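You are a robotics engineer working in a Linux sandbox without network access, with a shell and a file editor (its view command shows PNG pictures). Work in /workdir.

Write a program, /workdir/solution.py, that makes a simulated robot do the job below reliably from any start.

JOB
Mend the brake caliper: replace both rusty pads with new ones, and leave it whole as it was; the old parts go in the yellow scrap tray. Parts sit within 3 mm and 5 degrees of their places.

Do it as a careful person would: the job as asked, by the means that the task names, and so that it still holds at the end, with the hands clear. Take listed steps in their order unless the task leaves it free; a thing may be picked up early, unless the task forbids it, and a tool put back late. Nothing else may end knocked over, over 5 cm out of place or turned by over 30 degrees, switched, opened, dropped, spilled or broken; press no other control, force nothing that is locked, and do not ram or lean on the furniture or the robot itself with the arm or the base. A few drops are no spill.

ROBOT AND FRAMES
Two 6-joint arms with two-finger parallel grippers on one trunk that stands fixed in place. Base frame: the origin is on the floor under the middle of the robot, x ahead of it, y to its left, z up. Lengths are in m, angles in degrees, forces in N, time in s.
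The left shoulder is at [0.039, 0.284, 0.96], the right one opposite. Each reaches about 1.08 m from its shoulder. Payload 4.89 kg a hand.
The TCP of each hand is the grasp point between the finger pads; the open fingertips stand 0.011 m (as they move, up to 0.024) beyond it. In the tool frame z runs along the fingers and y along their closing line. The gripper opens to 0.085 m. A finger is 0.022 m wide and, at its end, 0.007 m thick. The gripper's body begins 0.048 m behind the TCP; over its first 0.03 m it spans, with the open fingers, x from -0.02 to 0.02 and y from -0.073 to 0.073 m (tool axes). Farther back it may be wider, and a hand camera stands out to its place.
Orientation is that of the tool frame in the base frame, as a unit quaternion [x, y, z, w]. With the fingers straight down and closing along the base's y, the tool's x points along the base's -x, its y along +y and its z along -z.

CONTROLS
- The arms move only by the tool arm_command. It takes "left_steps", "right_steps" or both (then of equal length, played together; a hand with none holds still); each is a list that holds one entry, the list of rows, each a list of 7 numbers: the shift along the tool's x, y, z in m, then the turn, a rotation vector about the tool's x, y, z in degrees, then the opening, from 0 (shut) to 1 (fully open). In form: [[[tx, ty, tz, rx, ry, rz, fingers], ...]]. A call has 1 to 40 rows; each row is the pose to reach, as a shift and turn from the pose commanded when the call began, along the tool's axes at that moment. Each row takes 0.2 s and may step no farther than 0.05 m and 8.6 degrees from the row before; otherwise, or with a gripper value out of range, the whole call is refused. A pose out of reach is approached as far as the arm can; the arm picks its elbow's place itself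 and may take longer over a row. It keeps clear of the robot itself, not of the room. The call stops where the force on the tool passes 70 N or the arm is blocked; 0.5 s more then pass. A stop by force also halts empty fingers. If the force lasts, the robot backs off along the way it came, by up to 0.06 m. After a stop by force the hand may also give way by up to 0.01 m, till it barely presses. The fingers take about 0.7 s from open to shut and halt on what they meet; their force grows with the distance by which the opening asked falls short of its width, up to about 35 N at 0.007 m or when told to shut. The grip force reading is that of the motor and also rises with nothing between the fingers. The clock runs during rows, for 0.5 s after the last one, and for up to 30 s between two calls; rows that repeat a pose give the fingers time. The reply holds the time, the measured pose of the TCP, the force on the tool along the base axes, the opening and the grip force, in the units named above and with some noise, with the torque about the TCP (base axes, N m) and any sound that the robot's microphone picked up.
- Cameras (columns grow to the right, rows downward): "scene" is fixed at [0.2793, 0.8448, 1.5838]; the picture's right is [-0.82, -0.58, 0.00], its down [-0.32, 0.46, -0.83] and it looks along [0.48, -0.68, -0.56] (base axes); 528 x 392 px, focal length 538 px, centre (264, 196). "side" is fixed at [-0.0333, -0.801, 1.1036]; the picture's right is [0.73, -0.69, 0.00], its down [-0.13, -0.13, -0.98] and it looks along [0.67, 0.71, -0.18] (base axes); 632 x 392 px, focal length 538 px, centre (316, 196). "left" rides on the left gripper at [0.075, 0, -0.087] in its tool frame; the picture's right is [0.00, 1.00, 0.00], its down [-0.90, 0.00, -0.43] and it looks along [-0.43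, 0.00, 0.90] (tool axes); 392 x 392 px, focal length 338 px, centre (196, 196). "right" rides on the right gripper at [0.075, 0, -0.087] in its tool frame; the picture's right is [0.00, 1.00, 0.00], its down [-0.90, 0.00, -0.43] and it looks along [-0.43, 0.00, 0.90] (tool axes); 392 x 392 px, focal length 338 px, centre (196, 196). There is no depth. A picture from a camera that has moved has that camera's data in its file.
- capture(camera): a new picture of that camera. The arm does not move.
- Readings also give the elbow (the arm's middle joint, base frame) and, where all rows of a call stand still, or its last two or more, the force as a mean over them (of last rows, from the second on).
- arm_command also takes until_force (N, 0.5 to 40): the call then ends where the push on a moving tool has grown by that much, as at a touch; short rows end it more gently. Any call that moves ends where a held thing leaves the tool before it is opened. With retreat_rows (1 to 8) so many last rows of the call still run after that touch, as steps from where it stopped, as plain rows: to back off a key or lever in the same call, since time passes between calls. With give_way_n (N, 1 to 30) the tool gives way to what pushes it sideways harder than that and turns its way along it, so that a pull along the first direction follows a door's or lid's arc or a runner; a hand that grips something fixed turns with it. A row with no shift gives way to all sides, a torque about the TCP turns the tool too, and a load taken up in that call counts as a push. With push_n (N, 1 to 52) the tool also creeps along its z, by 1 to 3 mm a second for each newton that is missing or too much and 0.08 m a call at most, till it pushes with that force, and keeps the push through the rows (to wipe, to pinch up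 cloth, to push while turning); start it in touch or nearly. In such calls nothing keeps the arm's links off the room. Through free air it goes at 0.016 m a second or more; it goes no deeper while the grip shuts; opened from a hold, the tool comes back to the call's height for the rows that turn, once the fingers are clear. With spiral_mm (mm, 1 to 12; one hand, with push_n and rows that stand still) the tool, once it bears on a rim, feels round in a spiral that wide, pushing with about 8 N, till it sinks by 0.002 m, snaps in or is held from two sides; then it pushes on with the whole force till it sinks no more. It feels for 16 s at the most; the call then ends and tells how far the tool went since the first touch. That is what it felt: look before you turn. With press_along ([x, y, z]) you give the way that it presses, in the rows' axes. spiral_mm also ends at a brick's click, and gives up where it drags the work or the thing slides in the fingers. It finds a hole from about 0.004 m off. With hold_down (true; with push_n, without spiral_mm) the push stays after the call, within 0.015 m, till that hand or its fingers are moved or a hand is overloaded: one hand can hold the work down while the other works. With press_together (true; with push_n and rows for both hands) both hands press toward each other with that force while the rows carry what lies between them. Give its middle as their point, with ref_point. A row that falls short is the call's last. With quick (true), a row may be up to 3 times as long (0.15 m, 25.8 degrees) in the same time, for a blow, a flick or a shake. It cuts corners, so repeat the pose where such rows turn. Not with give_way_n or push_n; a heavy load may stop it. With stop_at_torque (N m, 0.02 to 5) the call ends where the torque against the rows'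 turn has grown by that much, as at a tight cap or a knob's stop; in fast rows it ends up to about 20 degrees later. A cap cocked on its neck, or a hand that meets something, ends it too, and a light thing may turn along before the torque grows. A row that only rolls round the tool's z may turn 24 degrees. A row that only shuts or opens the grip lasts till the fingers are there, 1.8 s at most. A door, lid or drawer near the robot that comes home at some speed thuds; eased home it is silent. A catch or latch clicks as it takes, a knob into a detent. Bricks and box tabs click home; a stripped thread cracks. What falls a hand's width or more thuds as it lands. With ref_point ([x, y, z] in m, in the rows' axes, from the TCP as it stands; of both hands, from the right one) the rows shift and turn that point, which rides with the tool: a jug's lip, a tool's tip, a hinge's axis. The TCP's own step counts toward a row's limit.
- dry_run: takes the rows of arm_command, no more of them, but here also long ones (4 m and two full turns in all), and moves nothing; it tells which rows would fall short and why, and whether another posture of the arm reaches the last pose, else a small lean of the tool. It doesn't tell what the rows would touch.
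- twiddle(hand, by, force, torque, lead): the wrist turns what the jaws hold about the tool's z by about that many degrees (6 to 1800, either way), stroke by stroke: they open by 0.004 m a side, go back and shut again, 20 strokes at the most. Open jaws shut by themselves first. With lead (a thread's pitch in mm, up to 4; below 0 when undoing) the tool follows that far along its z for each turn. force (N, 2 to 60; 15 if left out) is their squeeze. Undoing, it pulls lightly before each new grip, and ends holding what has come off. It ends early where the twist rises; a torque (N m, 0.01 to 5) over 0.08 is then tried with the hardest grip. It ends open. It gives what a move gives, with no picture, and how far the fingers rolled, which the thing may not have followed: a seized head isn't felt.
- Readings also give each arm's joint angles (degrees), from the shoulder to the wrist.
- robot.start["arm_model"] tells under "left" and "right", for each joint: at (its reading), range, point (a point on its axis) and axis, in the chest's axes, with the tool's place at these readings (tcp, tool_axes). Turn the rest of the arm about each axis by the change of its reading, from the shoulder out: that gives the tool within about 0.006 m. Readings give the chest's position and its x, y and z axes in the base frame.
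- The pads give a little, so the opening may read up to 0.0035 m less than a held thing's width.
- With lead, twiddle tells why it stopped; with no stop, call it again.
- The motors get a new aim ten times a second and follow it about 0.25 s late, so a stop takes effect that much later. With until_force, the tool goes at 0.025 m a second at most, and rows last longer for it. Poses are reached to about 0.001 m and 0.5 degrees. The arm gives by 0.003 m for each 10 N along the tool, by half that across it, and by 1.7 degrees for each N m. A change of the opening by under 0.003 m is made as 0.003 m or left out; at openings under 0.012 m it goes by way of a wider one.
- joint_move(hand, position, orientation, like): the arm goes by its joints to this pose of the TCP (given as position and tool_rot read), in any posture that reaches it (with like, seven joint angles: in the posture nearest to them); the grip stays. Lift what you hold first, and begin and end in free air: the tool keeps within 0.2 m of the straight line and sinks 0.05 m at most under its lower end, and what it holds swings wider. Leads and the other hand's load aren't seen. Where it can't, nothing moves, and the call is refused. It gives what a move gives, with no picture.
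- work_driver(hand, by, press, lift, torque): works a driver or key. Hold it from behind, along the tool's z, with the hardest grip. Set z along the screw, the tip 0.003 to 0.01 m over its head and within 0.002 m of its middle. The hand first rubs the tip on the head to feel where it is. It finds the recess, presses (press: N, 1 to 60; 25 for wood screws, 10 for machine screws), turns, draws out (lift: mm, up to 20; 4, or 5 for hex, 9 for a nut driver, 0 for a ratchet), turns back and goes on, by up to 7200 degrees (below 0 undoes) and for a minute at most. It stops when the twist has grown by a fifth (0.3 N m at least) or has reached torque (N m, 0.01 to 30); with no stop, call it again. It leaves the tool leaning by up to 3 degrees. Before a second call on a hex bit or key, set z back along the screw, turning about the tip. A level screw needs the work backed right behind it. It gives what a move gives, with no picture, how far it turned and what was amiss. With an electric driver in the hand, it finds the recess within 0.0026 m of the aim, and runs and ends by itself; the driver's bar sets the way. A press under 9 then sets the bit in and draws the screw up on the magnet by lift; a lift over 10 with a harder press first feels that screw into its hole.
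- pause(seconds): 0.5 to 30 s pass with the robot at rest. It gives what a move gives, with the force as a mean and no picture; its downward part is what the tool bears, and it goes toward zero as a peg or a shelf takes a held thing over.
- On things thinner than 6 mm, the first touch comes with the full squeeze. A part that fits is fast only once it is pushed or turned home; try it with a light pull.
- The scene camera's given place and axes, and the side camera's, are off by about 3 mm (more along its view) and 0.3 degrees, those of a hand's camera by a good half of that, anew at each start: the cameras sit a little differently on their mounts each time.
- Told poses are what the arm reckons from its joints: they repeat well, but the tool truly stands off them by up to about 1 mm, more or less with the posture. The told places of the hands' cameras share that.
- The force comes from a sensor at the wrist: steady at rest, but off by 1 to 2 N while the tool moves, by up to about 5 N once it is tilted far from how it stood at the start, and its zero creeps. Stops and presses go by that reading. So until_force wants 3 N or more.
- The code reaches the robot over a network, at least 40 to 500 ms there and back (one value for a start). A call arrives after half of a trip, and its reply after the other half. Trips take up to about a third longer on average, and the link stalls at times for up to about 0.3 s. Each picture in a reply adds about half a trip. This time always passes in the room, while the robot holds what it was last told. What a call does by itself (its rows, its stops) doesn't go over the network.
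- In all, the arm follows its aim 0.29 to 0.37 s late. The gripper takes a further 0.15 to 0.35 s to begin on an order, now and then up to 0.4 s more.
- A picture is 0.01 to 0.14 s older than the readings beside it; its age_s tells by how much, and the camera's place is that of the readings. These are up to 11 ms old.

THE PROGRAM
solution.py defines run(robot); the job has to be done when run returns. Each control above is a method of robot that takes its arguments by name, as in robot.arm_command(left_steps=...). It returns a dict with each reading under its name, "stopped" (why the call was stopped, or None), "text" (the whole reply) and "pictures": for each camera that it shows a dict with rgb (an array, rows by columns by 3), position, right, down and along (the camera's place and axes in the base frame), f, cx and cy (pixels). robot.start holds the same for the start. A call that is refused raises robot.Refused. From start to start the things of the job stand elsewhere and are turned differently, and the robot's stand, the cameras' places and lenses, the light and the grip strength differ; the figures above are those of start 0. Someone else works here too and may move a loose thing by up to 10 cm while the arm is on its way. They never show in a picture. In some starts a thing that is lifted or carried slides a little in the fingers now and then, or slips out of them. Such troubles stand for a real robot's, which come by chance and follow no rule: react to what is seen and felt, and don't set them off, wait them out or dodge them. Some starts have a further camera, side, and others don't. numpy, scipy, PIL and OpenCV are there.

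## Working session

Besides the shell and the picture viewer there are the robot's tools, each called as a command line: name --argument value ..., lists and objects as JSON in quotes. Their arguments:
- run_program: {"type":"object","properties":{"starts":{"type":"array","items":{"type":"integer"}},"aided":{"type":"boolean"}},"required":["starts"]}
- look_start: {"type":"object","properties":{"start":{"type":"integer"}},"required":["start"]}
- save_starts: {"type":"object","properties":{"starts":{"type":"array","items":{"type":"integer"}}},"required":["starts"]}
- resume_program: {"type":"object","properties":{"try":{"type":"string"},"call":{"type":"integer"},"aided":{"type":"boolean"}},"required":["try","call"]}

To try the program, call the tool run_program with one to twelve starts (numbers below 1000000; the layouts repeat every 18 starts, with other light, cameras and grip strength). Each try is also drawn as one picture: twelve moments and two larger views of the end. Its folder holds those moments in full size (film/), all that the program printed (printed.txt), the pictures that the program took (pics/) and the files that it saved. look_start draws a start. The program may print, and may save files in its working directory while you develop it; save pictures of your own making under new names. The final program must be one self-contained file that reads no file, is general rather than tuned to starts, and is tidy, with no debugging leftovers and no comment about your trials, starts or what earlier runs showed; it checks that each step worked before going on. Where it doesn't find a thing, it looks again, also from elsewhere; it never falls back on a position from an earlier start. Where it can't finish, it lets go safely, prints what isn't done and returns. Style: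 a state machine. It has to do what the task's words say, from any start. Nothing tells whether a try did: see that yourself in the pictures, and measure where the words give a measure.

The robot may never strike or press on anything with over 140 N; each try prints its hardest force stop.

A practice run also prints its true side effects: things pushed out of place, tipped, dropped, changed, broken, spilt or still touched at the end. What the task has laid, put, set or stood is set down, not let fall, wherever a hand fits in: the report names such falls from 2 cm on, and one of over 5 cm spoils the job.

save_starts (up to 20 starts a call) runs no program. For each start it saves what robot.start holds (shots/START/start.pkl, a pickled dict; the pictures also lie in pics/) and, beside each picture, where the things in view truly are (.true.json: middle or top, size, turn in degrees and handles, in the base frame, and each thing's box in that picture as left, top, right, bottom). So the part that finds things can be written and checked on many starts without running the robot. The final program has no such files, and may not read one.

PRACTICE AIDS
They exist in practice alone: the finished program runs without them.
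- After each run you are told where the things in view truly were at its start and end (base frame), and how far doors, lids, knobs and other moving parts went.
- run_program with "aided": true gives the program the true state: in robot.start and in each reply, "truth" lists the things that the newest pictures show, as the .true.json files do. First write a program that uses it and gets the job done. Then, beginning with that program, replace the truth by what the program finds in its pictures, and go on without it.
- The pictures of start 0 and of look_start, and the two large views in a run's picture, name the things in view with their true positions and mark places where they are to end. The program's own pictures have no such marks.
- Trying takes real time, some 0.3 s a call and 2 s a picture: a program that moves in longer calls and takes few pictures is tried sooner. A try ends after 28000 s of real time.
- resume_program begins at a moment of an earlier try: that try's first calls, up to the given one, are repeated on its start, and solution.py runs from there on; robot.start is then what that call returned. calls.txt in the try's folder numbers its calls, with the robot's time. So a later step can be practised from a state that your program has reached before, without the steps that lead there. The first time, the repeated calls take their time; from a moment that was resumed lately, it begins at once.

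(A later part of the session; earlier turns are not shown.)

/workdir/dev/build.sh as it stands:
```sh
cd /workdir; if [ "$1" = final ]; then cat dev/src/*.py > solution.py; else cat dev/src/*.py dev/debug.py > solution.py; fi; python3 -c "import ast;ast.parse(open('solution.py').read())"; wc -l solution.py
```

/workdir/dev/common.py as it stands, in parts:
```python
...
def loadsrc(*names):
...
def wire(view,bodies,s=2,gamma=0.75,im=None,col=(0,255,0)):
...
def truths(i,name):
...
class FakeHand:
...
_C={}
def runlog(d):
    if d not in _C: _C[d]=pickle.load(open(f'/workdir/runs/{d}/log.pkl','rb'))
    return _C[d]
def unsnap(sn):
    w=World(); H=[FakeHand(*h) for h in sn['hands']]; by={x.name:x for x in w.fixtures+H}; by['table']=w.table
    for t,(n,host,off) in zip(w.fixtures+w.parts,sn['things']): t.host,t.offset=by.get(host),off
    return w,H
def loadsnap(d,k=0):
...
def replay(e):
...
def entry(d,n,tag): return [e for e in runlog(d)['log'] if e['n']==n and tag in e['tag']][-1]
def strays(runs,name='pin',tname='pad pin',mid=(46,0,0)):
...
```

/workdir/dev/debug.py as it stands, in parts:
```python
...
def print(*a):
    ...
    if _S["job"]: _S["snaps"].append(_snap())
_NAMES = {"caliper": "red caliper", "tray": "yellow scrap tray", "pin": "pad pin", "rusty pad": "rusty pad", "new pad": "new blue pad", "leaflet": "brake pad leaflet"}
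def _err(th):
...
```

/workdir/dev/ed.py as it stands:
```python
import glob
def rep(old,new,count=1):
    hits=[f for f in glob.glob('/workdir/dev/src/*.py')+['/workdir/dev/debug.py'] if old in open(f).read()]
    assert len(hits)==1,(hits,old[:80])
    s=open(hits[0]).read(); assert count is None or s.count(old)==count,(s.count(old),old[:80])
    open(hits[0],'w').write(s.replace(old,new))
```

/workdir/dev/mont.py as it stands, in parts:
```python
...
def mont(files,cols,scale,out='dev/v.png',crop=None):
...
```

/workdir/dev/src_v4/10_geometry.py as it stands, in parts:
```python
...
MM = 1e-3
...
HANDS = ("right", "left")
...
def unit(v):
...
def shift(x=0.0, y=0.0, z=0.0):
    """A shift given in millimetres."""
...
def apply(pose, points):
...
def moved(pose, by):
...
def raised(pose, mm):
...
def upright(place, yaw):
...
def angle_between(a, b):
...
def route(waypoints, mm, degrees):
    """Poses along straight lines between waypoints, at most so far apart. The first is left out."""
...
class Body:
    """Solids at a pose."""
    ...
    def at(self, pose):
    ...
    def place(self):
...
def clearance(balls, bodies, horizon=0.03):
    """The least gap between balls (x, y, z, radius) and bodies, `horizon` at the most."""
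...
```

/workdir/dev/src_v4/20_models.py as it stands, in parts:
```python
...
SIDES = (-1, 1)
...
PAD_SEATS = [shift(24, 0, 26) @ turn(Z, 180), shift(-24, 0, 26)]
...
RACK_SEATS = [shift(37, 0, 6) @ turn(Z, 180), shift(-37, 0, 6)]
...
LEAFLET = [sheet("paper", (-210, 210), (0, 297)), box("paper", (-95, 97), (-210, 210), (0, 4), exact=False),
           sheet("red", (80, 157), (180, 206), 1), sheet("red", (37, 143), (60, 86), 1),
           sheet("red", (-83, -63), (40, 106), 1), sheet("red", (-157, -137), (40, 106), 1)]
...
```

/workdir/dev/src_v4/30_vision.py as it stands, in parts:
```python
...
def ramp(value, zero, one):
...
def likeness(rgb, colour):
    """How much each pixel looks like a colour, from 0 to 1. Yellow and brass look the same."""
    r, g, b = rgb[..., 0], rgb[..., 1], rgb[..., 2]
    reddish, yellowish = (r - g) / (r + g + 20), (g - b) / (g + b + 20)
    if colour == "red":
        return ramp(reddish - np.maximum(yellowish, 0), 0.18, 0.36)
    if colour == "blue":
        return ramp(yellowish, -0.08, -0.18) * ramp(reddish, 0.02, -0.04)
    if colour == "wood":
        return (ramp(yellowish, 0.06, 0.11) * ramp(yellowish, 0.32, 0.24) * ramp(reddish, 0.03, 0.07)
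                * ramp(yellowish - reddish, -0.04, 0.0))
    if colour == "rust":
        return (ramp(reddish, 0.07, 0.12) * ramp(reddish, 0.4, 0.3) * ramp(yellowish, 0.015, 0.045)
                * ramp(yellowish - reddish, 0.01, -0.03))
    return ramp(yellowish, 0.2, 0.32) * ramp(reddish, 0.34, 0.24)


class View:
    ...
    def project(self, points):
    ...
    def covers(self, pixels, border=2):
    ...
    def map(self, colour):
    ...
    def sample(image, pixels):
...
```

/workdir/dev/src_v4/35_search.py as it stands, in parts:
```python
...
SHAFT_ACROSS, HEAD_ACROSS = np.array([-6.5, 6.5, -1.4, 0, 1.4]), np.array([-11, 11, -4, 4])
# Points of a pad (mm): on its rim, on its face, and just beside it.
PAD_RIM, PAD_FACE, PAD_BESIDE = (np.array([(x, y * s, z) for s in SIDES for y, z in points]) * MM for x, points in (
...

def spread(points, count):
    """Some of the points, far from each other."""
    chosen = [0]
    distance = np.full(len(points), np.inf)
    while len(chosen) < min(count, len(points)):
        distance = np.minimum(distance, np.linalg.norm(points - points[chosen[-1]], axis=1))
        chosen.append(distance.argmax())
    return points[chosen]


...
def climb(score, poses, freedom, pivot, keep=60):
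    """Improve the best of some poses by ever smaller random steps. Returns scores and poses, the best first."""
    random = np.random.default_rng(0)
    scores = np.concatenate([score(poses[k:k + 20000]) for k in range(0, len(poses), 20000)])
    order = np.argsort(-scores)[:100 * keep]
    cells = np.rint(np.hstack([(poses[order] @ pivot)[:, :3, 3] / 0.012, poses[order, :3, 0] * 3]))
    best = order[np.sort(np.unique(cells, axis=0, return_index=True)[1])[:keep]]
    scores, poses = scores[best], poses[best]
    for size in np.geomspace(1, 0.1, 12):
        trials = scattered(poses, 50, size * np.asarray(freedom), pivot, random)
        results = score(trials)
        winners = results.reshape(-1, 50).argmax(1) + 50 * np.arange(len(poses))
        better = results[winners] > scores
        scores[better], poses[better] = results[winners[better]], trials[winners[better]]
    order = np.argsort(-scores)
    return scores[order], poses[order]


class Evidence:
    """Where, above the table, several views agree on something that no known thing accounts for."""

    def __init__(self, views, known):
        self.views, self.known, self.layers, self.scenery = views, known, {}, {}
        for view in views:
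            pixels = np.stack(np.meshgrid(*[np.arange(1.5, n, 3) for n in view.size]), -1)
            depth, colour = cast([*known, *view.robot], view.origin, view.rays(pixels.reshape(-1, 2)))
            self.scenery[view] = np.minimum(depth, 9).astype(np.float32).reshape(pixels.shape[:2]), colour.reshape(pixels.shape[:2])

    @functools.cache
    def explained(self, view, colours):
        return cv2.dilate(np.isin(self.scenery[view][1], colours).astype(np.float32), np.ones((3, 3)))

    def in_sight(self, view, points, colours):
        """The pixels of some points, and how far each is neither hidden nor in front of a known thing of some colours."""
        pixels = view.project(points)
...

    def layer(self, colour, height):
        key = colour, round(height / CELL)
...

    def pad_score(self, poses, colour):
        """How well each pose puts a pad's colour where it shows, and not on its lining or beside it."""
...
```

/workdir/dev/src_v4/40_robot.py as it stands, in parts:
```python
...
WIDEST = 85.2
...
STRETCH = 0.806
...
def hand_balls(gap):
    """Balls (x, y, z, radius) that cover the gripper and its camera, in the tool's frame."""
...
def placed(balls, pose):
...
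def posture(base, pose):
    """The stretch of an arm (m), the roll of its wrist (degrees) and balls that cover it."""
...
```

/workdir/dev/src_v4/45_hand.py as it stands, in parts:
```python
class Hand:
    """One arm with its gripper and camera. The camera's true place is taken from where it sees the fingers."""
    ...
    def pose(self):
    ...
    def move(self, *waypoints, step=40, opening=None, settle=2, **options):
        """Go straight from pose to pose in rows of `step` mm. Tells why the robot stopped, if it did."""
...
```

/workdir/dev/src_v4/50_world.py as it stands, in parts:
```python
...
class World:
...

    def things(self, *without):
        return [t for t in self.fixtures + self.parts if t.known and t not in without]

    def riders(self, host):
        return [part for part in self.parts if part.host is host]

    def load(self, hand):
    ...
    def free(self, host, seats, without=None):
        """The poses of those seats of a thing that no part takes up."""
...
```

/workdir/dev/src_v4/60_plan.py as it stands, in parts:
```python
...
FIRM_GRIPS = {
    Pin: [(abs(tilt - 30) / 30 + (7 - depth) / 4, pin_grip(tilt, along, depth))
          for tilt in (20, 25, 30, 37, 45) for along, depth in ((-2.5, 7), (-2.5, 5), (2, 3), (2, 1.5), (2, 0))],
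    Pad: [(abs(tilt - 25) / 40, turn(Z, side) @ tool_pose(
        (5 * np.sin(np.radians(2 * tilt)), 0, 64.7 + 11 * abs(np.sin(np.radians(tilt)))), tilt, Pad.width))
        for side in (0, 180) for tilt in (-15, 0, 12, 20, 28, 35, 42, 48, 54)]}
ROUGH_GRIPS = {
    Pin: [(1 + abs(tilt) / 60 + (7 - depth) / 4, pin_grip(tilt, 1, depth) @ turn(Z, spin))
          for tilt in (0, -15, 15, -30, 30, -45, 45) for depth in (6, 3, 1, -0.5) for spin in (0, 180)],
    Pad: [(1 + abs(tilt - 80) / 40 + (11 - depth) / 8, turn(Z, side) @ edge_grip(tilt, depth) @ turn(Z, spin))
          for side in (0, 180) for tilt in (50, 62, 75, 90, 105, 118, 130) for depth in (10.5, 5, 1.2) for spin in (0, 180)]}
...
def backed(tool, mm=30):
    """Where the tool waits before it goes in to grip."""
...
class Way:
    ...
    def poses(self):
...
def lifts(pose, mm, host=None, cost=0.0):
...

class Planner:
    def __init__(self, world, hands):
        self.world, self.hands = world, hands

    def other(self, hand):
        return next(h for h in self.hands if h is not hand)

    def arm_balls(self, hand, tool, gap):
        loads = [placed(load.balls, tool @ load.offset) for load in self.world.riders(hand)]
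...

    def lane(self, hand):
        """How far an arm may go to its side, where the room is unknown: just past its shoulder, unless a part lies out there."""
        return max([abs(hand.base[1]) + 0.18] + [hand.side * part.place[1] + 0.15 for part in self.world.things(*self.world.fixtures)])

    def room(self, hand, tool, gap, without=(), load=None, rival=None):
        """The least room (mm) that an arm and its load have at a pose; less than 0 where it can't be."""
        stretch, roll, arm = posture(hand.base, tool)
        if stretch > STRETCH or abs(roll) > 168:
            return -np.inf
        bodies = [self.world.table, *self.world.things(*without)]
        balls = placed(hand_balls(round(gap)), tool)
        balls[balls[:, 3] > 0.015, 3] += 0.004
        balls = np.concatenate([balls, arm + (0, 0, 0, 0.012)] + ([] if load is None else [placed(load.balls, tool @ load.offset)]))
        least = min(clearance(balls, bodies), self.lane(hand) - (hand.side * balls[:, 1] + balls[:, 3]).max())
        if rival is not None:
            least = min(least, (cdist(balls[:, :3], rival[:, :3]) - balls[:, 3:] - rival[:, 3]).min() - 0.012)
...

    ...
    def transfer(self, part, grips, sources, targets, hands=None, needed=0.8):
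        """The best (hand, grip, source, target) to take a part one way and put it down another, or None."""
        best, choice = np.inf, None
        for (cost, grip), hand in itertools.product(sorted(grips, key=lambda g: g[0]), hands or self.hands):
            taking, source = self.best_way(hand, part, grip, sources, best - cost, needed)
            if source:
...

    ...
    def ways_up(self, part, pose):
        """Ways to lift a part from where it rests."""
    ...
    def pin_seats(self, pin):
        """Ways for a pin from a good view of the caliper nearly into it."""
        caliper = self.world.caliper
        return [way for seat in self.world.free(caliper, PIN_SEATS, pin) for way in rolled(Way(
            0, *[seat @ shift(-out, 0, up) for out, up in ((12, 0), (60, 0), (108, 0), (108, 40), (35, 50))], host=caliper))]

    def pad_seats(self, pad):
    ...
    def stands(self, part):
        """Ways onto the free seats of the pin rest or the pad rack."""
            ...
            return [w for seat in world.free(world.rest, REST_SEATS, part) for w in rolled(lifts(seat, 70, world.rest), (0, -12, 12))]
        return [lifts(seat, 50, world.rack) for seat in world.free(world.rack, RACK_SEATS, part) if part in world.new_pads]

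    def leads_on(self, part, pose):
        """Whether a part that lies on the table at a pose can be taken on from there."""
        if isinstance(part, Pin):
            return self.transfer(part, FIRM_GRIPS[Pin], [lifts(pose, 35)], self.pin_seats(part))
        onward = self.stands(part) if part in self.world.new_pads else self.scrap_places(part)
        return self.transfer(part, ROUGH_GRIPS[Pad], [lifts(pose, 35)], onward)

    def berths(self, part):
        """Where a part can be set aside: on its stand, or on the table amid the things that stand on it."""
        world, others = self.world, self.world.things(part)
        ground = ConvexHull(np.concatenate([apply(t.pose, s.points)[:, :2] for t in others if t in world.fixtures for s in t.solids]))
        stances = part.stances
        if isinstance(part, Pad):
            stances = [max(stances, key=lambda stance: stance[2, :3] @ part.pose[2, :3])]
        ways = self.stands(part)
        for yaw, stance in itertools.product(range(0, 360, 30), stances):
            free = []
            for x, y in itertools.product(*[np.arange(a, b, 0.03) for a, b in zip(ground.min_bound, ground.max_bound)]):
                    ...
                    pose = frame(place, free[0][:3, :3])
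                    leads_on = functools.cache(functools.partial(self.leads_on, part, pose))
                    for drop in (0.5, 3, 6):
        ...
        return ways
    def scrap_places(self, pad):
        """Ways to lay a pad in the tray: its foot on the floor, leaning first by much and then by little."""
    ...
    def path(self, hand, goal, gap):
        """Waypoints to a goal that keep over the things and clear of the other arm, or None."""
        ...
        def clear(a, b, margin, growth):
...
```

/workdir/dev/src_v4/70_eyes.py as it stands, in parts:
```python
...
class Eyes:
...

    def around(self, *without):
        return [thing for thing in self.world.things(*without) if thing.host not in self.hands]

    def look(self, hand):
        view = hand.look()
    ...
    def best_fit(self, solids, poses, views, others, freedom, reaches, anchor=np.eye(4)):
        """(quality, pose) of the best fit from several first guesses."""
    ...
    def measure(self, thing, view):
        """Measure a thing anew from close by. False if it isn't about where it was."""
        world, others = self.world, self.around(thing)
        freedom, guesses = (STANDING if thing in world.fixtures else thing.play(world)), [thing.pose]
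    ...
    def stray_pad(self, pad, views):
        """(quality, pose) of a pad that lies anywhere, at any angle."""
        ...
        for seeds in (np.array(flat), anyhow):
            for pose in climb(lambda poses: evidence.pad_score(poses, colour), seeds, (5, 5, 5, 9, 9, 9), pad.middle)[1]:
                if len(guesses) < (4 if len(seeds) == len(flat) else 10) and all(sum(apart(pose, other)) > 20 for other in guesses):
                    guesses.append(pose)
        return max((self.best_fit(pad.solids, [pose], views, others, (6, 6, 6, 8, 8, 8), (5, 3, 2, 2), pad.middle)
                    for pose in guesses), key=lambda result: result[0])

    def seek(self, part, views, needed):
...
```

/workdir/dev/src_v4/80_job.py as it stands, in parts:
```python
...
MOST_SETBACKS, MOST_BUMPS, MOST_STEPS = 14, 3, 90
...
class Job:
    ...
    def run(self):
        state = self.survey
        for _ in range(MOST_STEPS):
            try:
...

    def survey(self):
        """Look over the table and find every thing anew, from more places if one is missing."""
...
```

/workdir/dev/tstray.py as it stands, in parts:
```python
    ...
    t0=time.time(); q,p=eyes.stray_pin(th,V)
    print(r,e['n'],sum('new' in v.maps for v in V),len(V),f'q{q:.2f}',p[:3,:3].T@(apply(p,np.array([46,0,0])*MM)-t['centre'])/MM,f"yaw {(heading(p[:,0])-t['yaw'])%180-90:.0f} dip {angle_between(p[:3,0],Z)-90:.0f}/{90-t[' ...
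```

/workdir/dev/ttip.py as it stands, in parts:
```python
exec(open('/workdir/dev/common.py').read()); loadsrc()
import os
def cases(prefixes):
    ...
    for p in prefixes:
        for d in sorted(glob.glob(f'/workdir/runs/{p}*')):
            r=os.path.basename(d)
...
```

```bash
cd /workdir; cat > /tmp/e.py <<'EOF'
exec(open('/workdir/dev/ed.py').read())
rep('''        self.world, self.hands = world, hands

    def other(self, hand):''','''        self.world, self.hands = world, hands
        # The room to either side is unknown: an arm goes just past its shoulder, or as far as it stands out at first.
        self.lanes = {hand: max(abs(hand.base[1]) + 0.17, outreach(hand, self.arm_balls(hand, hand.pose, WIDEST)) + 0.02)
                      for hand in hands}

    def other(self, hand):''')
rep('''    def lane(self, hand):
        """How far an arm may go to its side, where the room is unknown: just past its shoulder, unless a part lies out there."""
        return max([abs(hand.base[1]) + 0.18] + [hand.side * part.place[1] + 0.15 for part in self.world.things(*self.world.fixtures)])

''','')
rep('''        if stretch > STRETCH or abs(roll) > 168:
            return -np.inf
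        bodies = [self.world.table, *self.world.things(*without)]
        balls = placed(hand_balls(round(gap)), tool)
''','''        balls = placed(hand_balls(round(gap)), tool)
        if stretch > STRETCH or abs(roll) > 168 or outreach(hand, np.concatenate([arm, balls])) > self.lanes[hand]:
            return -np.inf
''')
rep('''        least = min(clearance(balls, bodies), self.lane(hand) - (hand.side * balls[:, 1] + balls[:, 3]).max())
''','''        least = clearance(balls, [self.world.table, *self.world.things(*without)])
''')
rep('''class Planner:
''','''def outreach(hand, balls):
    """How far some balls stand out to a hand's side."""
    return (hand.side * balls[:, 1] + balls[:, 3]).max()


class Planner:
''')
rep('''        best, choice = np.inf, None
        for (cost, grip), hand in''','''        best, choice = np.inf, None
        self.lanes = {hand: max(lane, hand.side * part.place[1] + 0.15) for hand, lane in self.lanes.items()}
        for (cost, grip), hand in''')
# leak
rep('''        self.views, self.known, self.layers, self.scenery = views, known, {}, {}''','''        self.views, self.known, self.layers, self.scenery, self.masks = views, known, {}, {}, {}''')
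rep('''    @functools.cache
    def explained(self, view, colours):
        return cv2.dilate(np.isin(self.scenery[view][1], colours).astype(np.float32), np.ones((3, 3)))
''','''    def explained(self, view, colours):
        if (view, colours) not in self.masks:
            self.masks[view, colours] = cv2.dilate(np.isin(self.scenery[view][1], colours).astype(np.float32), np.ones((3, 3)))
        return self.masks[view, colours]
''')
rep("score(poses[k:k + 20000]) for k in range(0, len(poses), 20000)","score(poses[k:k + 5000]) for k in range(0, len(poses), 5000)")
# rack seats must lead on
rep('''        return [lifts(seat, 50, world.rack) for seat in world.free(world.rack, RACK_SEATS, part) if part in world.new_pads]

    def leads_on(self, part, pose):
        """Whether a part that lies on the table at a pose can be taken on from there."""
        if isinstance(part, Pin):
            return self.transfer(part, FIRM_GRIPS[Pin], [lifts(pose, 35)], self.pin_seats(part))
        onward = self.stands(part) if part in self.world.new_pads else self.scrap_places(part)
        return self.transfer(part, ROUGH_GRIPS[Pad], [lifts(pose, 35)], onward)
''','''        ways = [lifts(seat, 50, world.rack) for seat in world.free(world.rack, RACK_SEATS, part) if part in world.new_pads]
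        for way in ways:
            way.leads_on = self.prospect(part, FIRM_GRIPS[Pad], way.poses[0], self.pad_seats(part))
        return ways

    def prospect(self, part, grips, pose, targets):
        """A test, made only when asked, of whether a part can be taken on from a pose."""
        return functools.cache(lambda: self.transfer(part, grips, [lifts(pose, 35)], targets))
''')
rep('''        stances = part.stances
        if isinstance(part, Pad):
            stances = [max(stances, key=lambda stance: stance[2, :3] @ part.pose[2, :3])]
        ways = self.stands(part)
        for yaw, stance in itertools.product(range(0, 360, 30), stances):
''','''        stance = max(part.stances, key=lambda stance: stance[2, :3] @ part.pose[2, :3])
        ways = self.stands(part)
        if isinstance(part, Pin):
            grips, onward = FIRM_GRIPS[Pin], self.pin_seats(part)
        else:
            grips, onward = ROUGH_GRIPS[Pad], list(ways) if part in world.new_pads else self.scrap_places(part)
        for yaw in range(0, 360, 30):
''')
rep("leads_on = functools.cache(functools.partial(self.leads_on, part, pose))","leads_on = self.prospect(part, grips, pose, onward)")
EOF
python3 /tmp/e.py; cat > /tmp/t.py <<'EOF'
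exec(open('/workdir/dev/common.py').read()); loadsrc()
np.set_printoptions(precision=3,suppress=True,linewidth=200)
w,H,P=loadsnap('017_start330',0)
for h in H[::-1]: print(h.name,P.lanes[h],[p[:3,3] for p in P.path(h,h.home,85)])
e=entry('017_start335',118,'seek'); ey,th,V=replay(e); print(e['q'],e['pose'])
ims=[]
for v in V:
    c=v.project(apply(e['pose'],np.array([0,0,40])*MM))
    if v.covers(c,30):
        im=wire(v,[th.at(e['pose'])],s=3); c=(c*3).astype(int); x0,y0=np.clip(c-200,0,1176-400); ims.append(im[y0:y0+400,x0:x0+400])
mont(ims[:3],3,1)
EOF
python3 /tmp/t.py
```

```text
left 0.6873725571639202 [array([0.45, 0.38, 1.12])]
right 0.6181945769487194 [array([ 0.45, -0.38,  1.12])]
0.8486040813042404 [[-0.275  0.676  0.684  0.772]
 [-0.009  0.71  -0.704 -0.08 ]
 [-0.961 -0.199 -0.189  0.77 ]
 [ 0.     0.     0.     1.   ]]
```

View /workdir/dev/v.png

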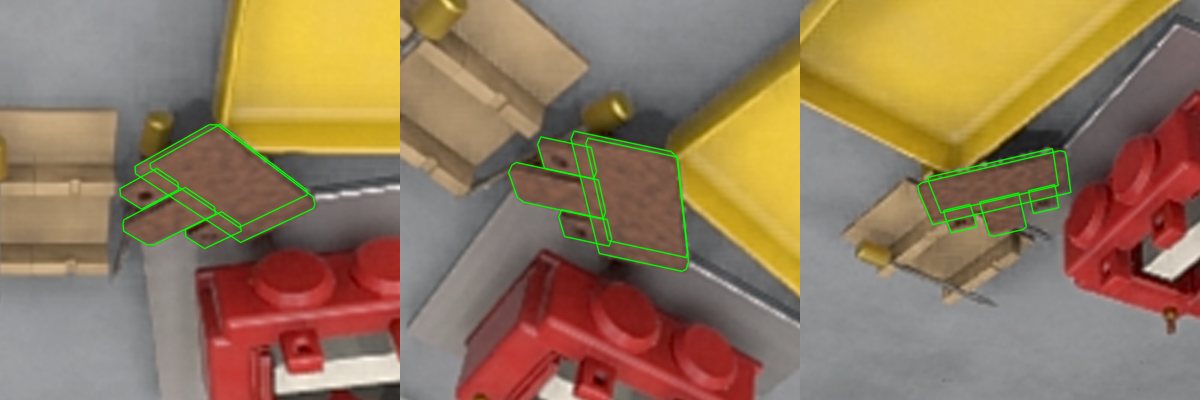

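```bash
cd /workdir; cat > /tmp/t.py <<'EOF'
exec(open('/workdir/dev/common.py').read()); loadsrc()
np.set_printoptions(precision=1,suppress=True,linewidth=200)
w,H,P=loadsnap('017_start335',5)
pad=[p for p in w.old_pads if p.host is None][0]
for h in H:
    out=[]
    for c,g in FIRM_GRIPS[Pad]+ROUGH_GRIPS[Pad]:
        t=pad.pose@g; r=min(P.room(h,q,38,(pad,)) for q in (t,backed(t),raised(t,35)))
        if r>-6:
            who=min((clearance(placed(hand_balls(38),t),[b]),getattr(b,'name','table')) for b in [w.table,*w.things(pad)])
            out.append((round(r,1),round(np.degrees(np.arccos(-g[2,2]))),(g@shift(z=24.2))[:3,3]/MM,who[1]))
    print(h.name,len(out)); [print(o) for o in sorted(out,key=lambda o:-o[0])[:5]]
EOF
python3 /tmp/t.py
```

```text
right 0
left 0
```

```bash
cd /workdir; cat > /tmp/t.py <<'EOF'
exec(open('/workdir/dev/common.py').read()); loadsrc()
np.set_printoptions(precision=1,suppress=True,linewidth=200)
w,H,P=loadsnap('017_start335',5)
pad=[p for p in w.old_pads if p.host is None][0]
for h in H[:1]:
    for c,g in ROUGH_GRIPS[Pad]:
        t=pad.pose@g
        if t[2,2]>-0.3 or abs((g@shift(z=24.2))[0,3])>0.005: continue
        st,ro,_=posture(h.base,t)
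        who=min((round(clearance(placed(hand_balls(38),t),[b])/MM,1),getattr(b,'name','table')) for b in [w.table,*w.things(pad)])
        print(round(np.degrees(np.arccos(-g[2,2]))),(g@shift(z=24.2))[:3,3]/MM,t[:3,2],round(st,2),round(ro),who,round(P.room(h,t,38,(pad,)),1))
EOF
python3 /tmp/t.py | head -24
```

```text
50 [-0.3  0.  68.7] [-0.7  0.4 -0.6] 0.87 39 (np.float64(-1.6), 'caliper') -inf
50 [-0.3  0.  68.7] [-0.7  0.4 -0.6] 0.87 -141 (np.float64(-1.6), 'caliper') -inf
50 [-4.1  0.  63.9] [-0.7  0.4 -0.6] 0.87 40 (np.float64(3.0), 'caliper') -inf
50 [-4.1  0.  63.9] [-0.7  0.4 -0.6] 0.87 -140 (np.float64(3.0), 'caliper') -inf
62 [ 1.1  0.  72.4] [-0.6  0.3 -0.8] 0.84 45 (np.float64(-1.9), 'caliper') -inf
62 [ 1.1  0.  72.4] [-0.6  0.3 -0.8] 0.84 -135 (np.float64(-1.9), 'caliper') -inf
62 [-2.7  0.  66.3] [-0.6  0.3 -0.8] 0.84 45 (np.float64(-0.1), 'caliper') -inf
62 [-2.7  0.  66.3] [-0.6  0.3 -0.8] 0.84 -135 (np.float64(-0.1), 'caliper') -inf
75 [ 2.9  0.  74.6] [-0.4  0.2 -0.9] 0.82 50 (np.float64(-2.9), 'caliper') -inf
75 [ 2.9  0.  74.6] [-0.4  0.2 -0.9] 0.82 -130 (np.float64(-2.9), 'caliper') -inf
75 [-0.9  0.  73.1] [-0.4  0.2 -0.9] 0.82 50 (np.float64(-4.0), 'caliper') -inf
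75 [-0.9  0.  73.1] [-0.4  0.2 -0.9] 0.82 -130 (np.float64(-4.0), 'caliper') -inf
90 [ 5.   0.  75.9] [-0.3 -0.  -1. ] 0.78 55 (np.float64(-13.3), 'caliper') -13.3
90 [ 5.   0.  75.9] [-0.3 -0.  -1. ] 0.78 -125 (np.float64(-13.3), 'caliper') -13.3
90 [ 1.2  0.  75.9] [-0.3 -0.  -1. ] 0.78 55 (np.float64(-13.2), 'caliper') -13.2
90 [ 1.2  0.  75.9] [-0.3 -0.  -1. ] 0.78 -125 (np.float64(-13.2), 'caliper') -13.2
105 [ 2.9  0.  77.9] [-0.1 -0.2 -1. ] 0.75 58 (np.float64(-14.8), 'caliper') -14.8
105 [ 2.9  0.  77.9] [-0.1 -0.2 -1. ] 0.75 -122 (np.float64(-14.8), 'caliper') -14.8
105 [-0.9  0.  76.7] [-0.1 -0.2 -1. ] 0.75 58 (np.float64(-15.6), 'caliper') -15.6
105 [-0.9  0.  76.7] [-0.1 -0.2 -1. ] 0.75 -122 (np.float64(-15.6), 'caliper') -15.6
118 [ 1.1  0.  79.5] [ 0.1 -0.3 -0.9] 0.72 60 (np.float64(-17.0), 'caliper') -17.0
118 [ 1.1  0.  79.5] [ 0.1 -0.3 -0.9] 0.72 -120 (np.float64(-17.0), 'caliper') -17.0
118 [-2.7  0.  77.3] [ 0.1 -0.3 -0.9] 0.73 60 (np.float64(-16.9), 'caliper') -16.9
118 [-2.7  0.  77.3] [ 0.1 -0.3 -0.9] 0.73 -120 (np.float64(-16.9), 'caliper') -16.9
```

```bash
cd /workdir; cat > dev/tpad.py <<'EOF'
exec(open('/workdir/dev/common.py').read()); loadsrc()
import os
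np.set_printoptions(precision=1,suppress=True,linewidth=200)
if not os.path.exists('/workdir/dev/padcases.pkl') or len(sys.argv)>1:
    out=pickle.load(open('/workdir/dev/padcases.pkl','rb')) if os.path.exists('/workdir/dev/padcases.pkl') else []
    for p in sys.argv[1:]:
      for d in sorted(glob.glob(f'/workdir/runs/{p}*')):
        r=os.path.basename(d)
        if not os.path.exists(d+'/log.pkl'): continue
        for name,tn,mid in (('new pad','new blue pad',(5,0,41)),('rusty pad','rusty pad',(1.5,0,41))):
            last=None
            for _,e,t in strays([r],name,tn,mid):
                key=(t and tuple(t['centre']),len(e['views']))
                if t and key!=last and t.get('tilt',0)>8: out.append((r,e,t,mid))
                last=key
        _C.clear()
    pickle.dump(out,open('/workdir/dev/padcases.pkl','wb'))
for r,e,t,mid in pickle.load(open('/workdir/dev/padcases.pkl','rb')):
    ey,th,V=replay(e); t0=time.time(); q,p=ey.stray_pad(th,V)
    print(r,e['n'],len(V),th.name,f'q{q:.2f}',(apply(p,np.array(mid)*MM)-t['centre'])/MM,f"tilt {angle_between(p[:3,2],Z):.0f}/{t.get('tilt')}",t['centre'],f'{time.time()-t0:.0f}s',flush=True)
EOF
python3 dev/tpad.py 013 017
```

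```text
013_start205 115 4 rusty pad q0.30 [ -8.5 -53.3   8.9] tilt 92/90 [0.703, -0.044, 0.748] 3s
013_start206 94 4 rusty pad q0.53 [-4.6  1.4 -7.8] tilt 109/90 [0.699, -0.209, 0.748] 3s
013_start206 104 8 rusty pad q0.49 [  4.6   1.5 -14.7] tilt 57/90 [0.699, -0.209, 0.748] 6s
013_start211 177 4 rusty pad q0.23 [ 25.8   3.  -22. ] tilt 89/85 [0.872, -0.046, 0.763] 3s
017_start331 174 6 new pad q0.47 [-6.1  2.  -9.6] tilt 116/61 [0.785, 0.034, 0.766] 4s
017_start331 188 12 new pad q0.29 [ -5.6  -0.7 -10. ] tilt 58/61 [0.785, 0.034, 0.766] 9s
017_start331 198 16 new pad q0.74 [ 0.  -0.3  0.6] tilt 62/61 [0.785, 0.034, 0.766] 11s
017_start331 106 6 rusty pad q0.53 [ 33.7 -30.9 -27.9] tilt 95/85 [0.844, 0.023, 0.751] 4s
017_start331 120 12 rusty pad q0.56 [ 0.2  0.4 -1.4] tilt 86/85 [0.844, 0.023, 0.751] 9s
017_start335 118 6 rusty pad q0.85 [ 1.4  0.4 -1. ] tilt 101/102 [0.798, -0.109, 0.762] 4s
```

save_starts --starts '[400,409,418,427,436,445,454,463,472,481,490,499,508,517,526,535,544,553,562,571]'

```text
shots/400: start.pkl, pics/000_scene.true.json, pics/000_right.true.json, pics/000_left.true.json, pics/000_side.true.json
shots/409: start.pkl, pics/000_scene.true.json, pics/000_right.true.json, pics/000_left.true.json, pics/000_side.true.json
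shots/418: start.pkl, pics/000_scene.true.json, pics/000_right.true.json, pics/000_left.true.json, pics/000_side.true.json
shots/427: start.pkl, pics/000_scene.true.json, pics/000_right.true.json, pics/000_left.true.json, pics/000_side.true.json
shots/436: start.pkl, pics/000_scene.true.json, pics/000_right.true.json, pics/000_left.true.json, pics/000_side.true.json
shots/445: start.pkl, pics/000_scene.true.json, pics/000_right.true.json, pics/000_left.true.json, pics/000_side.true.json
shots/454: start.pkl, pics/000_scene.true.json, pics/000_right.true.json, pics/000_left.true.json, pics/000_side.true.json
shots/463: start.pkl, pics/000_scene.true.json, pics/000_right.true.json, pics/000_left.true.json, pics/000_side.true.json
shots/472: start.pkl, pics/000_scene.true.json, pics/000_right.true.json, pics/000_left.true.json, pics/000_side.true.json
shots/481: start.pkl, pics/000_scene.true.json, pics/000_right.true.json, pics/000_left.true.json, pics/000_side.true.json
shots/490: start.pkl, pics/000_scene.true.json, pics/000_right.true.json, pics/000_left.true.json, pics/000_side.true.json
shots/499: start.pkl, pics/000_scene.true.json, pics/000_right.true.json, pics/000_left.true.json, pics/000_side.true.json
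shots/508: start.pkl, pics/000_scene.true.json, pics/000_right.true.json, pics/000_left.true.json, pics/000_side.true.json
shots/517: start.pkl, pics/000_scene.true.json, pics/000_right.true.json, pics/000_left.true.json, pics/000_side.true.json
shots/526: start.pkl, pics/000_scene.true.json, pics/000_right.true.json, pics/000_left.true.json, pics/000_side.true.json
shots/535: start.pkl, pics/000_scene.true.json, pics/000_right.true.json, pics/000_left.true.json, pics/000_side.true.json
shots/544: start.pkl, pics/000_scene.true.json, pics/000_right.true.json, pics/000_left.true.json, pics/000_side.true.json
shots/553: start.pkl, pics/000_scene.true.json, pics/000_right.true.json, pics/000_left.true.json, pics/000_side.true.json
shots/562: start.pkl, pics/000_scene.true.json, pics/000_right.true.json, pics/000_left.true.json, pics/000_side.true.json
shots/571: start.pkl, pics/000_scene.true.json, pics/000_right.true.json, pics/000_left.true.json, pics/000_side.true.json
```

```bash
cd /workdir; cat > dev/tstart.py <<'EOF'
exec(open('/workdir/dev/common.py').read()); loadsrc()
np.set_printoptions(precision=2,suppress=True,linewidth=200)
rows=[]
for d in sorted(glob.glob('/workdir/shots/*'),key=lambda d:int(d.split('/')[-1])):
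    i=int(d.split('/')[-1]); s=pickle.load(open(d+'/start.pkl','rb'))
    H=[Hand(None,dict(s),n) for n in HANDS]; w=World(); P=Planner(w,H)
    ok=[P.path(h,h.home,85) for h in H]
    L=truths(i,'brake pad leaflet'); cl=None
    if L:
        t=L[0]; 
        best=None
        B=Body(LEAFLET,upright((*t['centre'][:2],0.74),t['yaw']+90))
        cl=min(clearance(P.arm_balls(h,p,85),[B],0.2) for h,path in zip(H,ok) if path for p in [h.pose]+route([h.pose,*path],15,7))/MM
    ext=[outreach(h,P.arm_balls(h,h.pose,85)) for h in H]
    rows.append([*H[0].pose[:3,3],*H[1].pose[:3,3],*ext])
    if i%9==4 or not all(ok) or max(map(len,ok))>1: print(i,H[1].pose[:3,3],f'ext {ext[1]:.2f}',[p and len(p) for p in ok],cl and round(cl),end=' | ')
R=np.array(rows); print(); print(R.min(0),R.max(0))
EOF
python3 dev/tstart.py
```

```text
4 [0.68 0.4  1.07] ext 0.58 [1, 1] 50 | 13 [0.58 0.34 1.05] ext 0.54 [1, 1] 38 | 400 [0.71 0.3  1.02] ext 0.50 [1, 1] 28 | 409 [0.54 0.3  1.06] ext 0.50 [1, 1] 48 | 418 [0.56 0.31 1.11] ext 0.51 [1, 1] 105 | 427 [0.69 0.27 1.01] ext 0.48 [1, 1] 37 | 436 [0.64 0.34 1.07] ext 0.54 [1, 1] 53 | 445 [0.68 0.26 1.04] ext 0.47 [1, 1] 53 | 454 [0.59 0.26 1.01] ext 0.47 [1, 1] 54 | 463 [0.68 0.29 1.05] ext 0.50 [1, 1] 43 | 472 [0.5  0.26 1.01] ext 0.47 [1, 1] 117 | 481 [0.56 0.23 1.03] ext 0.46 [1, 1] 52 | 490 [0.64 0.39 1.07] ext 0.58 [1, 1] 53 | 499 [0.52 0.2  1.04] ext 0.46 [1, 1] 63 | 508 [0.51 0.24 1.11] ext 0.47 [1, 1] 143 | 517 [0.6  0.33 1.01] ext 0.53 [1, 1] 3 | 526 [0.49 0.28 1.09] ext 0.49 [1, 1] 147 | 535 [0.51 0.23 1.01] ext 0.47 [1, 1] 47 | 544 [0.58 0.26 1.03] ext 0.47 [1, 1] 61 | 553 [0.53 0.28 1.11] ext 0.49 [1, 1] 92 | 562 [0.58 0.25 1.09] ext 0.46 [1, 1] 96 | 571 [0.49 0.27 1.11] ext 0.48 [1, 1] 93 | 
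[ 0.51 -0.39  1.    0.49  0.13  1.01  0.45  0.43] [ 0.7  -0.13  1.1   0.71  0.4   1.11  0.57  0.58]
```

```bash
cd /workdir; cat > /tmp/e.py <<'EOF'
exec(open('/workdir/dev/ed.py').read())
rep('''        state = self.survey
        for _ in range(MOST_STEPS):''','''        state = self.rise
        for _ in range(MOST_STEPS):''')
rep('''    def survey(self):''','''    def rise(self):
        """Lift both hands clear of whatever stands on the table."""
        for hand in self.hands:
            self.move(hand, moved(hand.pose, Z * max(0, hand.home[2, 3] - hand.pose[2, 3])), settle=1)
        return self.survey

    def survey(self):''')
EOF
python3 /tmp/e.py; cat > /tmp/t.py <<'EOF'
exec(open('/workdir/dev/common.py').read()); loadsrc()
np.set_printoptions(precision=2,suppress=True,linewidth=200)
C=pickle.load(open('/workdir/dev/padcases.pkl','rb'))
ims=[]
for k,kt in ((4,6),(5,6),(7,8),(3,None),(1,None)):
    r,e,t,mid=C[k]; ey,th,V=replay(e); q,p=ey.stray_pad(th,V)
    ev=Evidence(V,ey.around(th)); col=th.solids[0].colour
    if kt:
        e2,t2,V2=replay(C[kt][1]); T=e2.stray_pad(t2,V2)[1]
        print(r,len(V),'found',round(q,2),ev.pad_score(p[None],col),'true',ev.pad_score(T[None],col),ey.best_fit(th.solids,[T],V,ey.around(th),(6,6,6,8,8,8),(5,3,2,2),th.middle)[0])
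    if k==5: continue
    n=0
    for v in V:
        c=v.project(np.array(t['centre']))
        if v.covers(c,30) and n<2:
            n+=1; im=wire(v,[th.at(p)],s=3); c=(c*3).astype(int); x0,y0=np.clip(c-150,0,1176-300); ims.append(im[y0:y0+300,x0:x0+300])
mont(ims,4,1)
EOF
python3 /tmp/t.py
```

```text
017_start331 6 found 0.47 [0.96] true [0.65] 0.7272176842076893
017_start331 12 found 0.29 [0.7] true [0.73] 0.7233157455547544
017_start331 6 found 0.53 [1.02] true [0.76] 0.5151340776503163
```

View /workdir/dev/v.png

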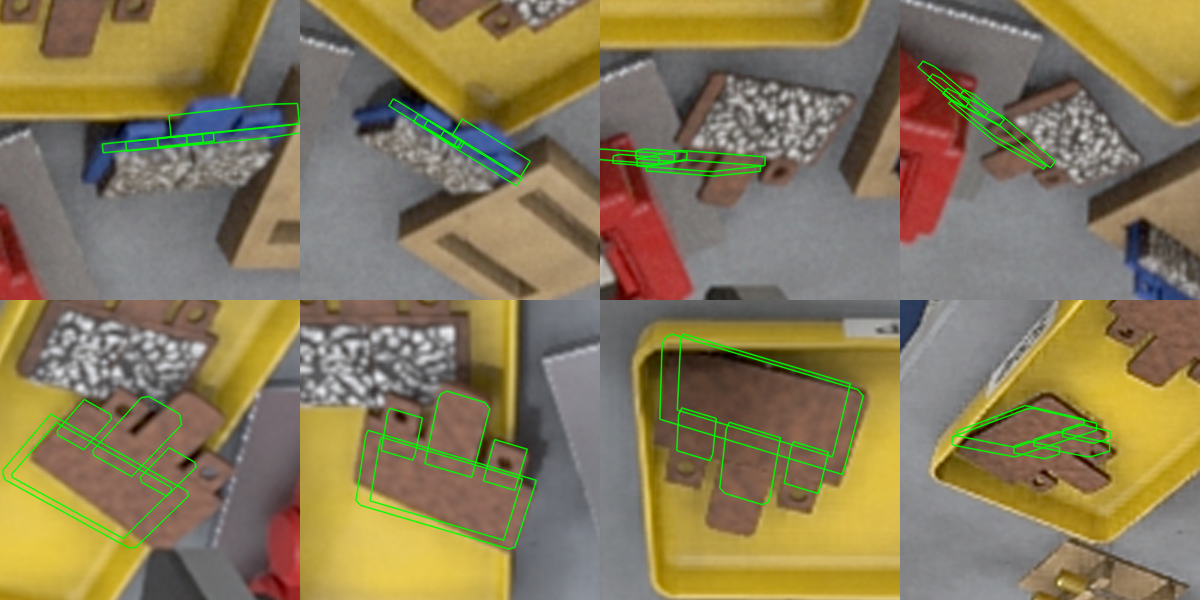

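```bash
cd /workdir; cat > /tmp/e.py <<'EOF'
exec(open('/workdir/dev/ed.py').read())
src=open('/workdir/dev/src/35_search.py').read()
a=src.index('# Points of a pad (mm)'); b=src.index('\n\n\ndef spread')
rep(src[a:b],'''# Points spread evenly over a pad (y, z in mm): where the plate is bare on both sides, and where one side is lined.
PAD_BARE, PAD_LINED = (np.array([(0, y * s, z) for s in SIDES for y, z in points]) * MM for points in (
    ((6, 48), (6, 62), (6, 76), (20, 47), (31, 48), (21, 59), (31, 59), (40, 10), (40, 34)),
    [(y, z) for y in (7, 19, 31) for z in (6, 22, 37)]))''')
a=src.index('    def pad_score')
rep(src[a:],'''    def pad_score(self, poses, pad):
        """How much of a pad's colour, and of its lining's speckle, each pose accounts for."""
        colour, lining = pad.solids[0].colour, pad.solids[-1].high[0]
        total, weight = 0.0, 0.5
        for view in self.views:
            facing = (poses[:, :3, 0] * unit(view.origin - poses[:, :3, 3])).sum(1)
            for probes, look, shows in ((PAD_BARE, colour, True), (PAD_LINED, colour, facing < 0),
                                        (PAD_LINED + lining * X, "lining", facing >= 0)):
                points = (poses[:, :3, :3] @ probes.T + poses[:, :3, 3:]).transpose(0, 2, 1)
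                pixels, seen = self.in_sight(view, points, (look,))
                total += shows * (np.abs(facing) + 0.15) * (seen * (view.sample(view.map(look), pixels) - 0.35)).mean(1)
                weight += shows * view.covers(pixels).mean(1)
        return total / weight
''')
rep('''    reddish, yellowish = (r - g) / (r + g + 20), (g - b) / (g + b + 20)
''','''    reddish, yellowish = (r - g) / (r + g + 20), (g - b) / (g + b + 20)
    if colour == "lining":
        grain = np.abs(g - cv2.medianBlur(g, 5)) / (cv2.blur(g, (5, 5)) + 20)
        return ramp(cv2.medianBlur(grain, 5), 0.008, 0.03) * ramp(np.abs(reddish) + np.abs(yellowish), 0.2, 0.1)
''')
rep("evidence.pad_score(poses, colour)","evidence.pad_score(poses, pad)")
rep('''        return max((self.best_fit(pad.solids, [pose], views, others, (6, 6, 6, 8, 8, 8), (5, 3, 2, 2), pad.middle)
                    for pose in guesses), key=lambda result: result[0])
''','''        fits = [self.best_fit(pad.solids, [pose], views, others, (6, 6, 6, 8, 8, 8), (5, 3, 2, 2), pad.middle) for pose in guesses]
        return max(fits, key=lambda result: result[0] and result[0] * evidence.pad_score(result[1][None], pad)[0])
''')
EOF
python3 /tmp/e.py; python3 dev/tpad.py; cat > /tmp/t.py <<'EOF'
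exec(open('/workdir/dev/common.py').read()); loadsrc()
C=pickle.load(open('/workdir/dev/padcases.pkl','rb'))
ims=[]
for k in (4,3,1,9):
    r,e,t,mid=C[k]; ey,th,V=replay(e); v=V[-1] if k!=1 else V[1]
    ims+=[cv2.resize(i,None,fx=0.8,fy=0.8) for i in (v.rgb[:,:,::-1].clip(0,255).astype(np.uint8),cv2.cvtColor((v.map('lining')*255).astype(np.uint8),cv2.COLOR_GRAY2BGR))]
mont(ims,4,1)
EOF
python3 /tmp/t.py
```

```text
013_start205 115 4 rusty pad q0.30 [ 1.   2.6 -1.5] tilt 92/90 [0.703, -0.044, 0.748] 5s
013_start206 94 4 rusty pad q0.74 [-0.1 -0.9 -0. ] tilt 91/90 [0.699, -0.209, 0.748] 5s
013_start206 104 8 rusty pad q0.75 [ 0.6 -0.4 -1.6] tilt 89/90 [0.699, -0.209, 0.748] 8s
013_start211 177 4 rusty pad q0.75 [ 1.8 -0.1  1.2] tilt 82/85 [0.872, -0.046, 0.763] 4s
017_start331 174 6 new pad q0.71 [ 0.1  0.  -0.3] tilt 62/61 [0.785, 0.034, 0.766] 6s
017_start331 188 12 new pad q0.73 [-0.3 -0.2  0.3] tilt 62/61 [0.785, 0.034, 0.766] 12s
017_start331 198 16 new pad q0.74 [ 0.  -0.3  0.5] tilt 62/61 [0.785, 0.034, 0.766] 16s
017_start331 106 6 rusty pad q0.50 [ 1.1  0.3 -1.9] tilt 85/85 [0.844, 0.023, 0.751] 7s
017_start331 120 12 rusty pad q0.56 [ 0.3  0.4 -1.5] tilt 86/85 [0.844, 0.023, 0.751] 13s
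017_start335 118 6 rusty pad q0.85 [ 1.4  0.4 -1. ] tilt 101/102 [0.798, -0.109, 0.762] 7s
```

View /workdir/dev/v.png

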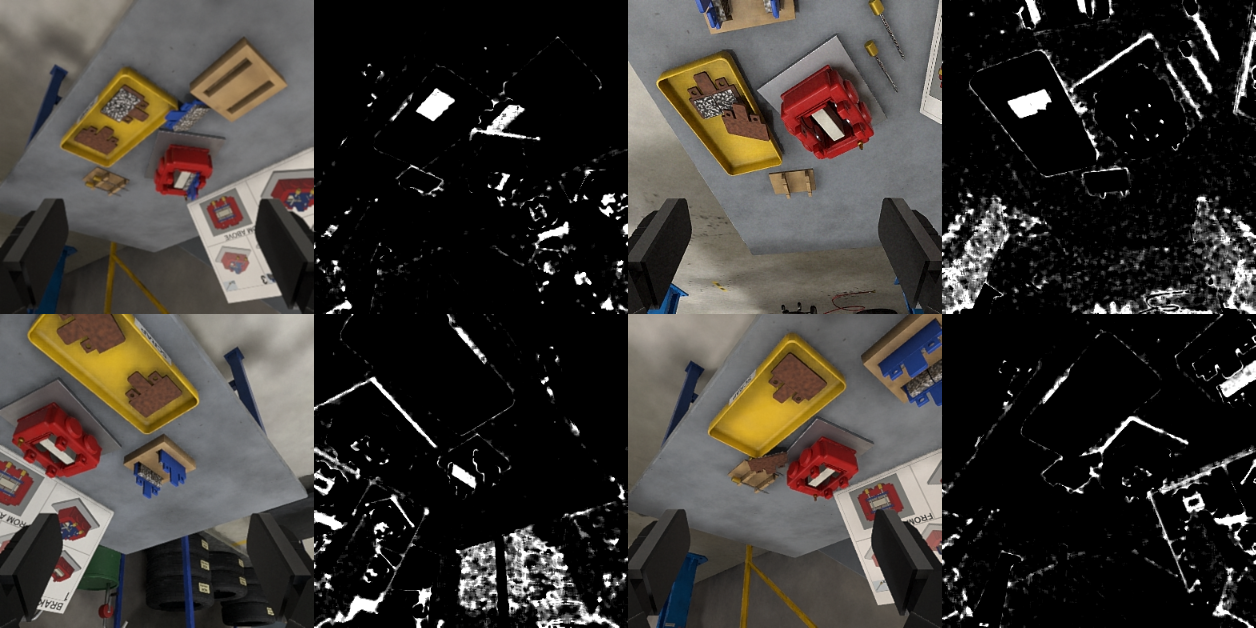

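```bash
cd /workdir; cat > /tmp/t.py <<'EOF'
exec(open('/workdir/dev/common.py').read()); loadsrc()
for r in ('016_start313','016_start316','016_start301','016_start328','015_start311','016_start317'):
    e=[e for e in runlog(r)['log'] if e['tag']=='see new pad'][0]; _C.clear(); out=[]
    for cs,rs in itertools.product((0,1),(0,1)):
        w,H=unsnap(e['before']); 
        for h in H: h.pose=h.home
        P=Planner(w,H); a,b=w.new_pads
        a.host,a.offset=w.caliper,PAD_SEATS[cs]; b.host,b.offset=w.rack,RACK_SEATS[rs]; t0=time.time()
        src=P.ways_up(b,b.pose); d=P.transfer(b,FIRM_GRIPS[Pad],src,P.pad_seats(b))
        if d: out.append(f'{cs}{rs} direct'); continue
        c=P.transfer(b,FIRM_GRIPS[Pad]+ROUGH_GRIPS[Pad],src,P.berths(b))
        out.append(f'{cs}{rs} '+(f"{c[0].name} t{np.degrees(np.arccos(-c[1][2,2])):.0f} {c[3].host and c[3].host.name}" if c else 'NONE')+f' {time.time()-t0:.0f}s')
    print(r,out,flush=True)
EOF
python3 /tmp/t.py
```

```text
016_start313 ['00 NONE 14s', '01 direct', '10 direct', '11 NONE 8s']
016_start316 ['00 left t12 pad rack 2s', '01 direct', '10 direct', '11 left t12 pad rack 2s']
016_start301 ['00 direct', '01 direct', '10 direct', '11 direct']
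016_start328 ['00 direct', '01 direct', '10 direct', '11 direct']
015_start311 ['00 left t12 pad rack 2s', '01 direct', '10 direct', '11 left t12 pad rack 2s']
016_start317 ['00 direct', '01 direct', '10 direct', '11 NONE 7s']
```

```bash
cd /workdir; cat > /tmp/e.py <<'EOF'
exec(open('/workdir/dev/ed.py').read())
rep('''        caliper = self.world.caliper
        return [lifts(seat, 75, caliper, k / 2) for k, seat in enumerate(self.world.free(caliper, PAD_SEATS, pad))]
''','''        """Ways for a pad into the caliper. It should leave a seat that the pad in the rack can be brought to."""
        world = self.world
        ways = [lifts(seat, 75, world.caliper, k / 2) for k, seat in enumerate(world.free(world.caliper, PAD_SEATS, pad))]
        for waiting, (way, other) in itertools.product(world.riders(world.rack), itertools.permutations(ways, 2)):
            if waiting is not pad and not self.prospect(waiting, FIRM_GRIPS[Pad], waiting.pose, [other])():
                way.cost += 5
        return ways
''')
rep('''        least = clearance(balls, [self.world.table, *self.world.things(*without)])
''','''        least = clearance(balls, [self.world.table, *self.world.resting(*without)])
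''')
rep('''    def riders(self, host):''','''    def riders(self, host):''')
rep('''    def things(self, *without):
        return [t for t in self.fixtures + self.parts if t.known and t not in without]
''','''    def resting(self, *without):
        """The things that are known and in no hand."""
        return [t for t in self.fixtures + self.parts if t.known and t not in without and not isinstance(t.host, Hand)]
''')
rep('''    def around(self, *without):
        return [thing for thing in self.world.things(*without) if thing.host not in self.hands]

''','')
rep("self.world.things(part)","self.world.resting(part)")
import re,glob
f='/workdir/dev/src/70_eyes.py'; s=open(f).read(); s=s.replace('self.around(','self.world.resting('); open(f,'w').write(s)
f='/workdir/dev/common.py'; s=open(f).read()
s=s.replace('''    w=World(); H=[FakeHand(*h) for h in sn['hands']]''','''    global Hand
    Hand=FakeHand
    w=World(); H=[FakeHand(*h) for h in sn['hands']]'''); open(f,'w').write(s)
EOF
python3 /tmp/e.py; grep -n "things(\|around(\|resting(" dev/src/*.py | cut -c1-190
cat > /tmp/t.py <<'EOF'
exec(open('/workdir/dev/common.py').read()); loadsrc()
for r in ('016_start313','016_start301','016_start317'):
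    e=[e for e in runlog(r)['log'] if e['tag']=='see new pad'][0]; _C.clear()
    w,H=unsnap(e['before']); P=Planner(w,H); t0=time.time()
    print(r,[[x.cost for x in P.pad_seats(p)] for p in w.new_pads],time.time()-t0)
EOF
python3 /tmp/t.py
```

```text
dev/src/50_world.py:74:    def resting(self, *without):
dev/src/60_plan.py:97:        least = clearance(balls, [self.world.table, *self.world.resting(*without)])
dev/src/60_plan.py:189:        world, others = self.world, self.world.resting(part)
dev/src/70_eyes.py:37:        world, others = self.world, self.world.resting(thing)
dev/src/70_eyes.py:60:            quality, pose = self.best_fit(PIN[:1], [part.pose], [view], self.world.resting(), (0, 0, 1.5, 0, 0, 0), (12, 5, 2))
dev/src/70_eyes.py:67:            quality, pose = self.best_fit(part.solids, guesses, [view], self.world.resting(), (4, 0.7, 5, 1, 8, 1),
dev/src/70_eyes.py:76:        return self.best_fit(PIN[:1], guesses, [view], self.world.resting(), (4, 0, 0.05, 0, 0, 0), (12, 5, 2))
dev/src/70_eyes.py:80:        solids, others = self.world.assembly(thing), self.world.resting(thing, *self.world.riders(thing))
dev/src/70_eyes.py:95:        world, evidence = self.world, Evidence(views, [self.world.table, *self.world.resting(pin)])
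dev/src/70_eyes.py:107:        world, others, colour = self.world, self.world.resting(pad), pad.solids[0].colour
dev/src/70_eyes.py:123:        world, others = self.world, self.world.resting(part)
dev/src/70_eyes.py:154:        for part in self.world.resting(*world.fixtures):
dev/src/70_eyes.py:155:            shown, pixels = presence(part, views, self.world.resting(part))
dev/src/80_job.py:79:                views += self.look_around(hand, vantages)
dev/src/80_job.py:264:    def look_around(self, hand, vantages):
016_start313 [[0.0, 5.5], [5.0, 0.5]] 0.17703795433044434
016_start301 [[0.0, 0.5], [0.0, 0.5]] 0.2313246726989746
016_start317 [[0.0, 5.5], [0.0, 0.5]] 0.1177968978881836
```

```bash
cd /workdir; bash dev/build.sh; rm -rf runs/017_start333 runs/017_start337
```

```text
1849 solution.py
```

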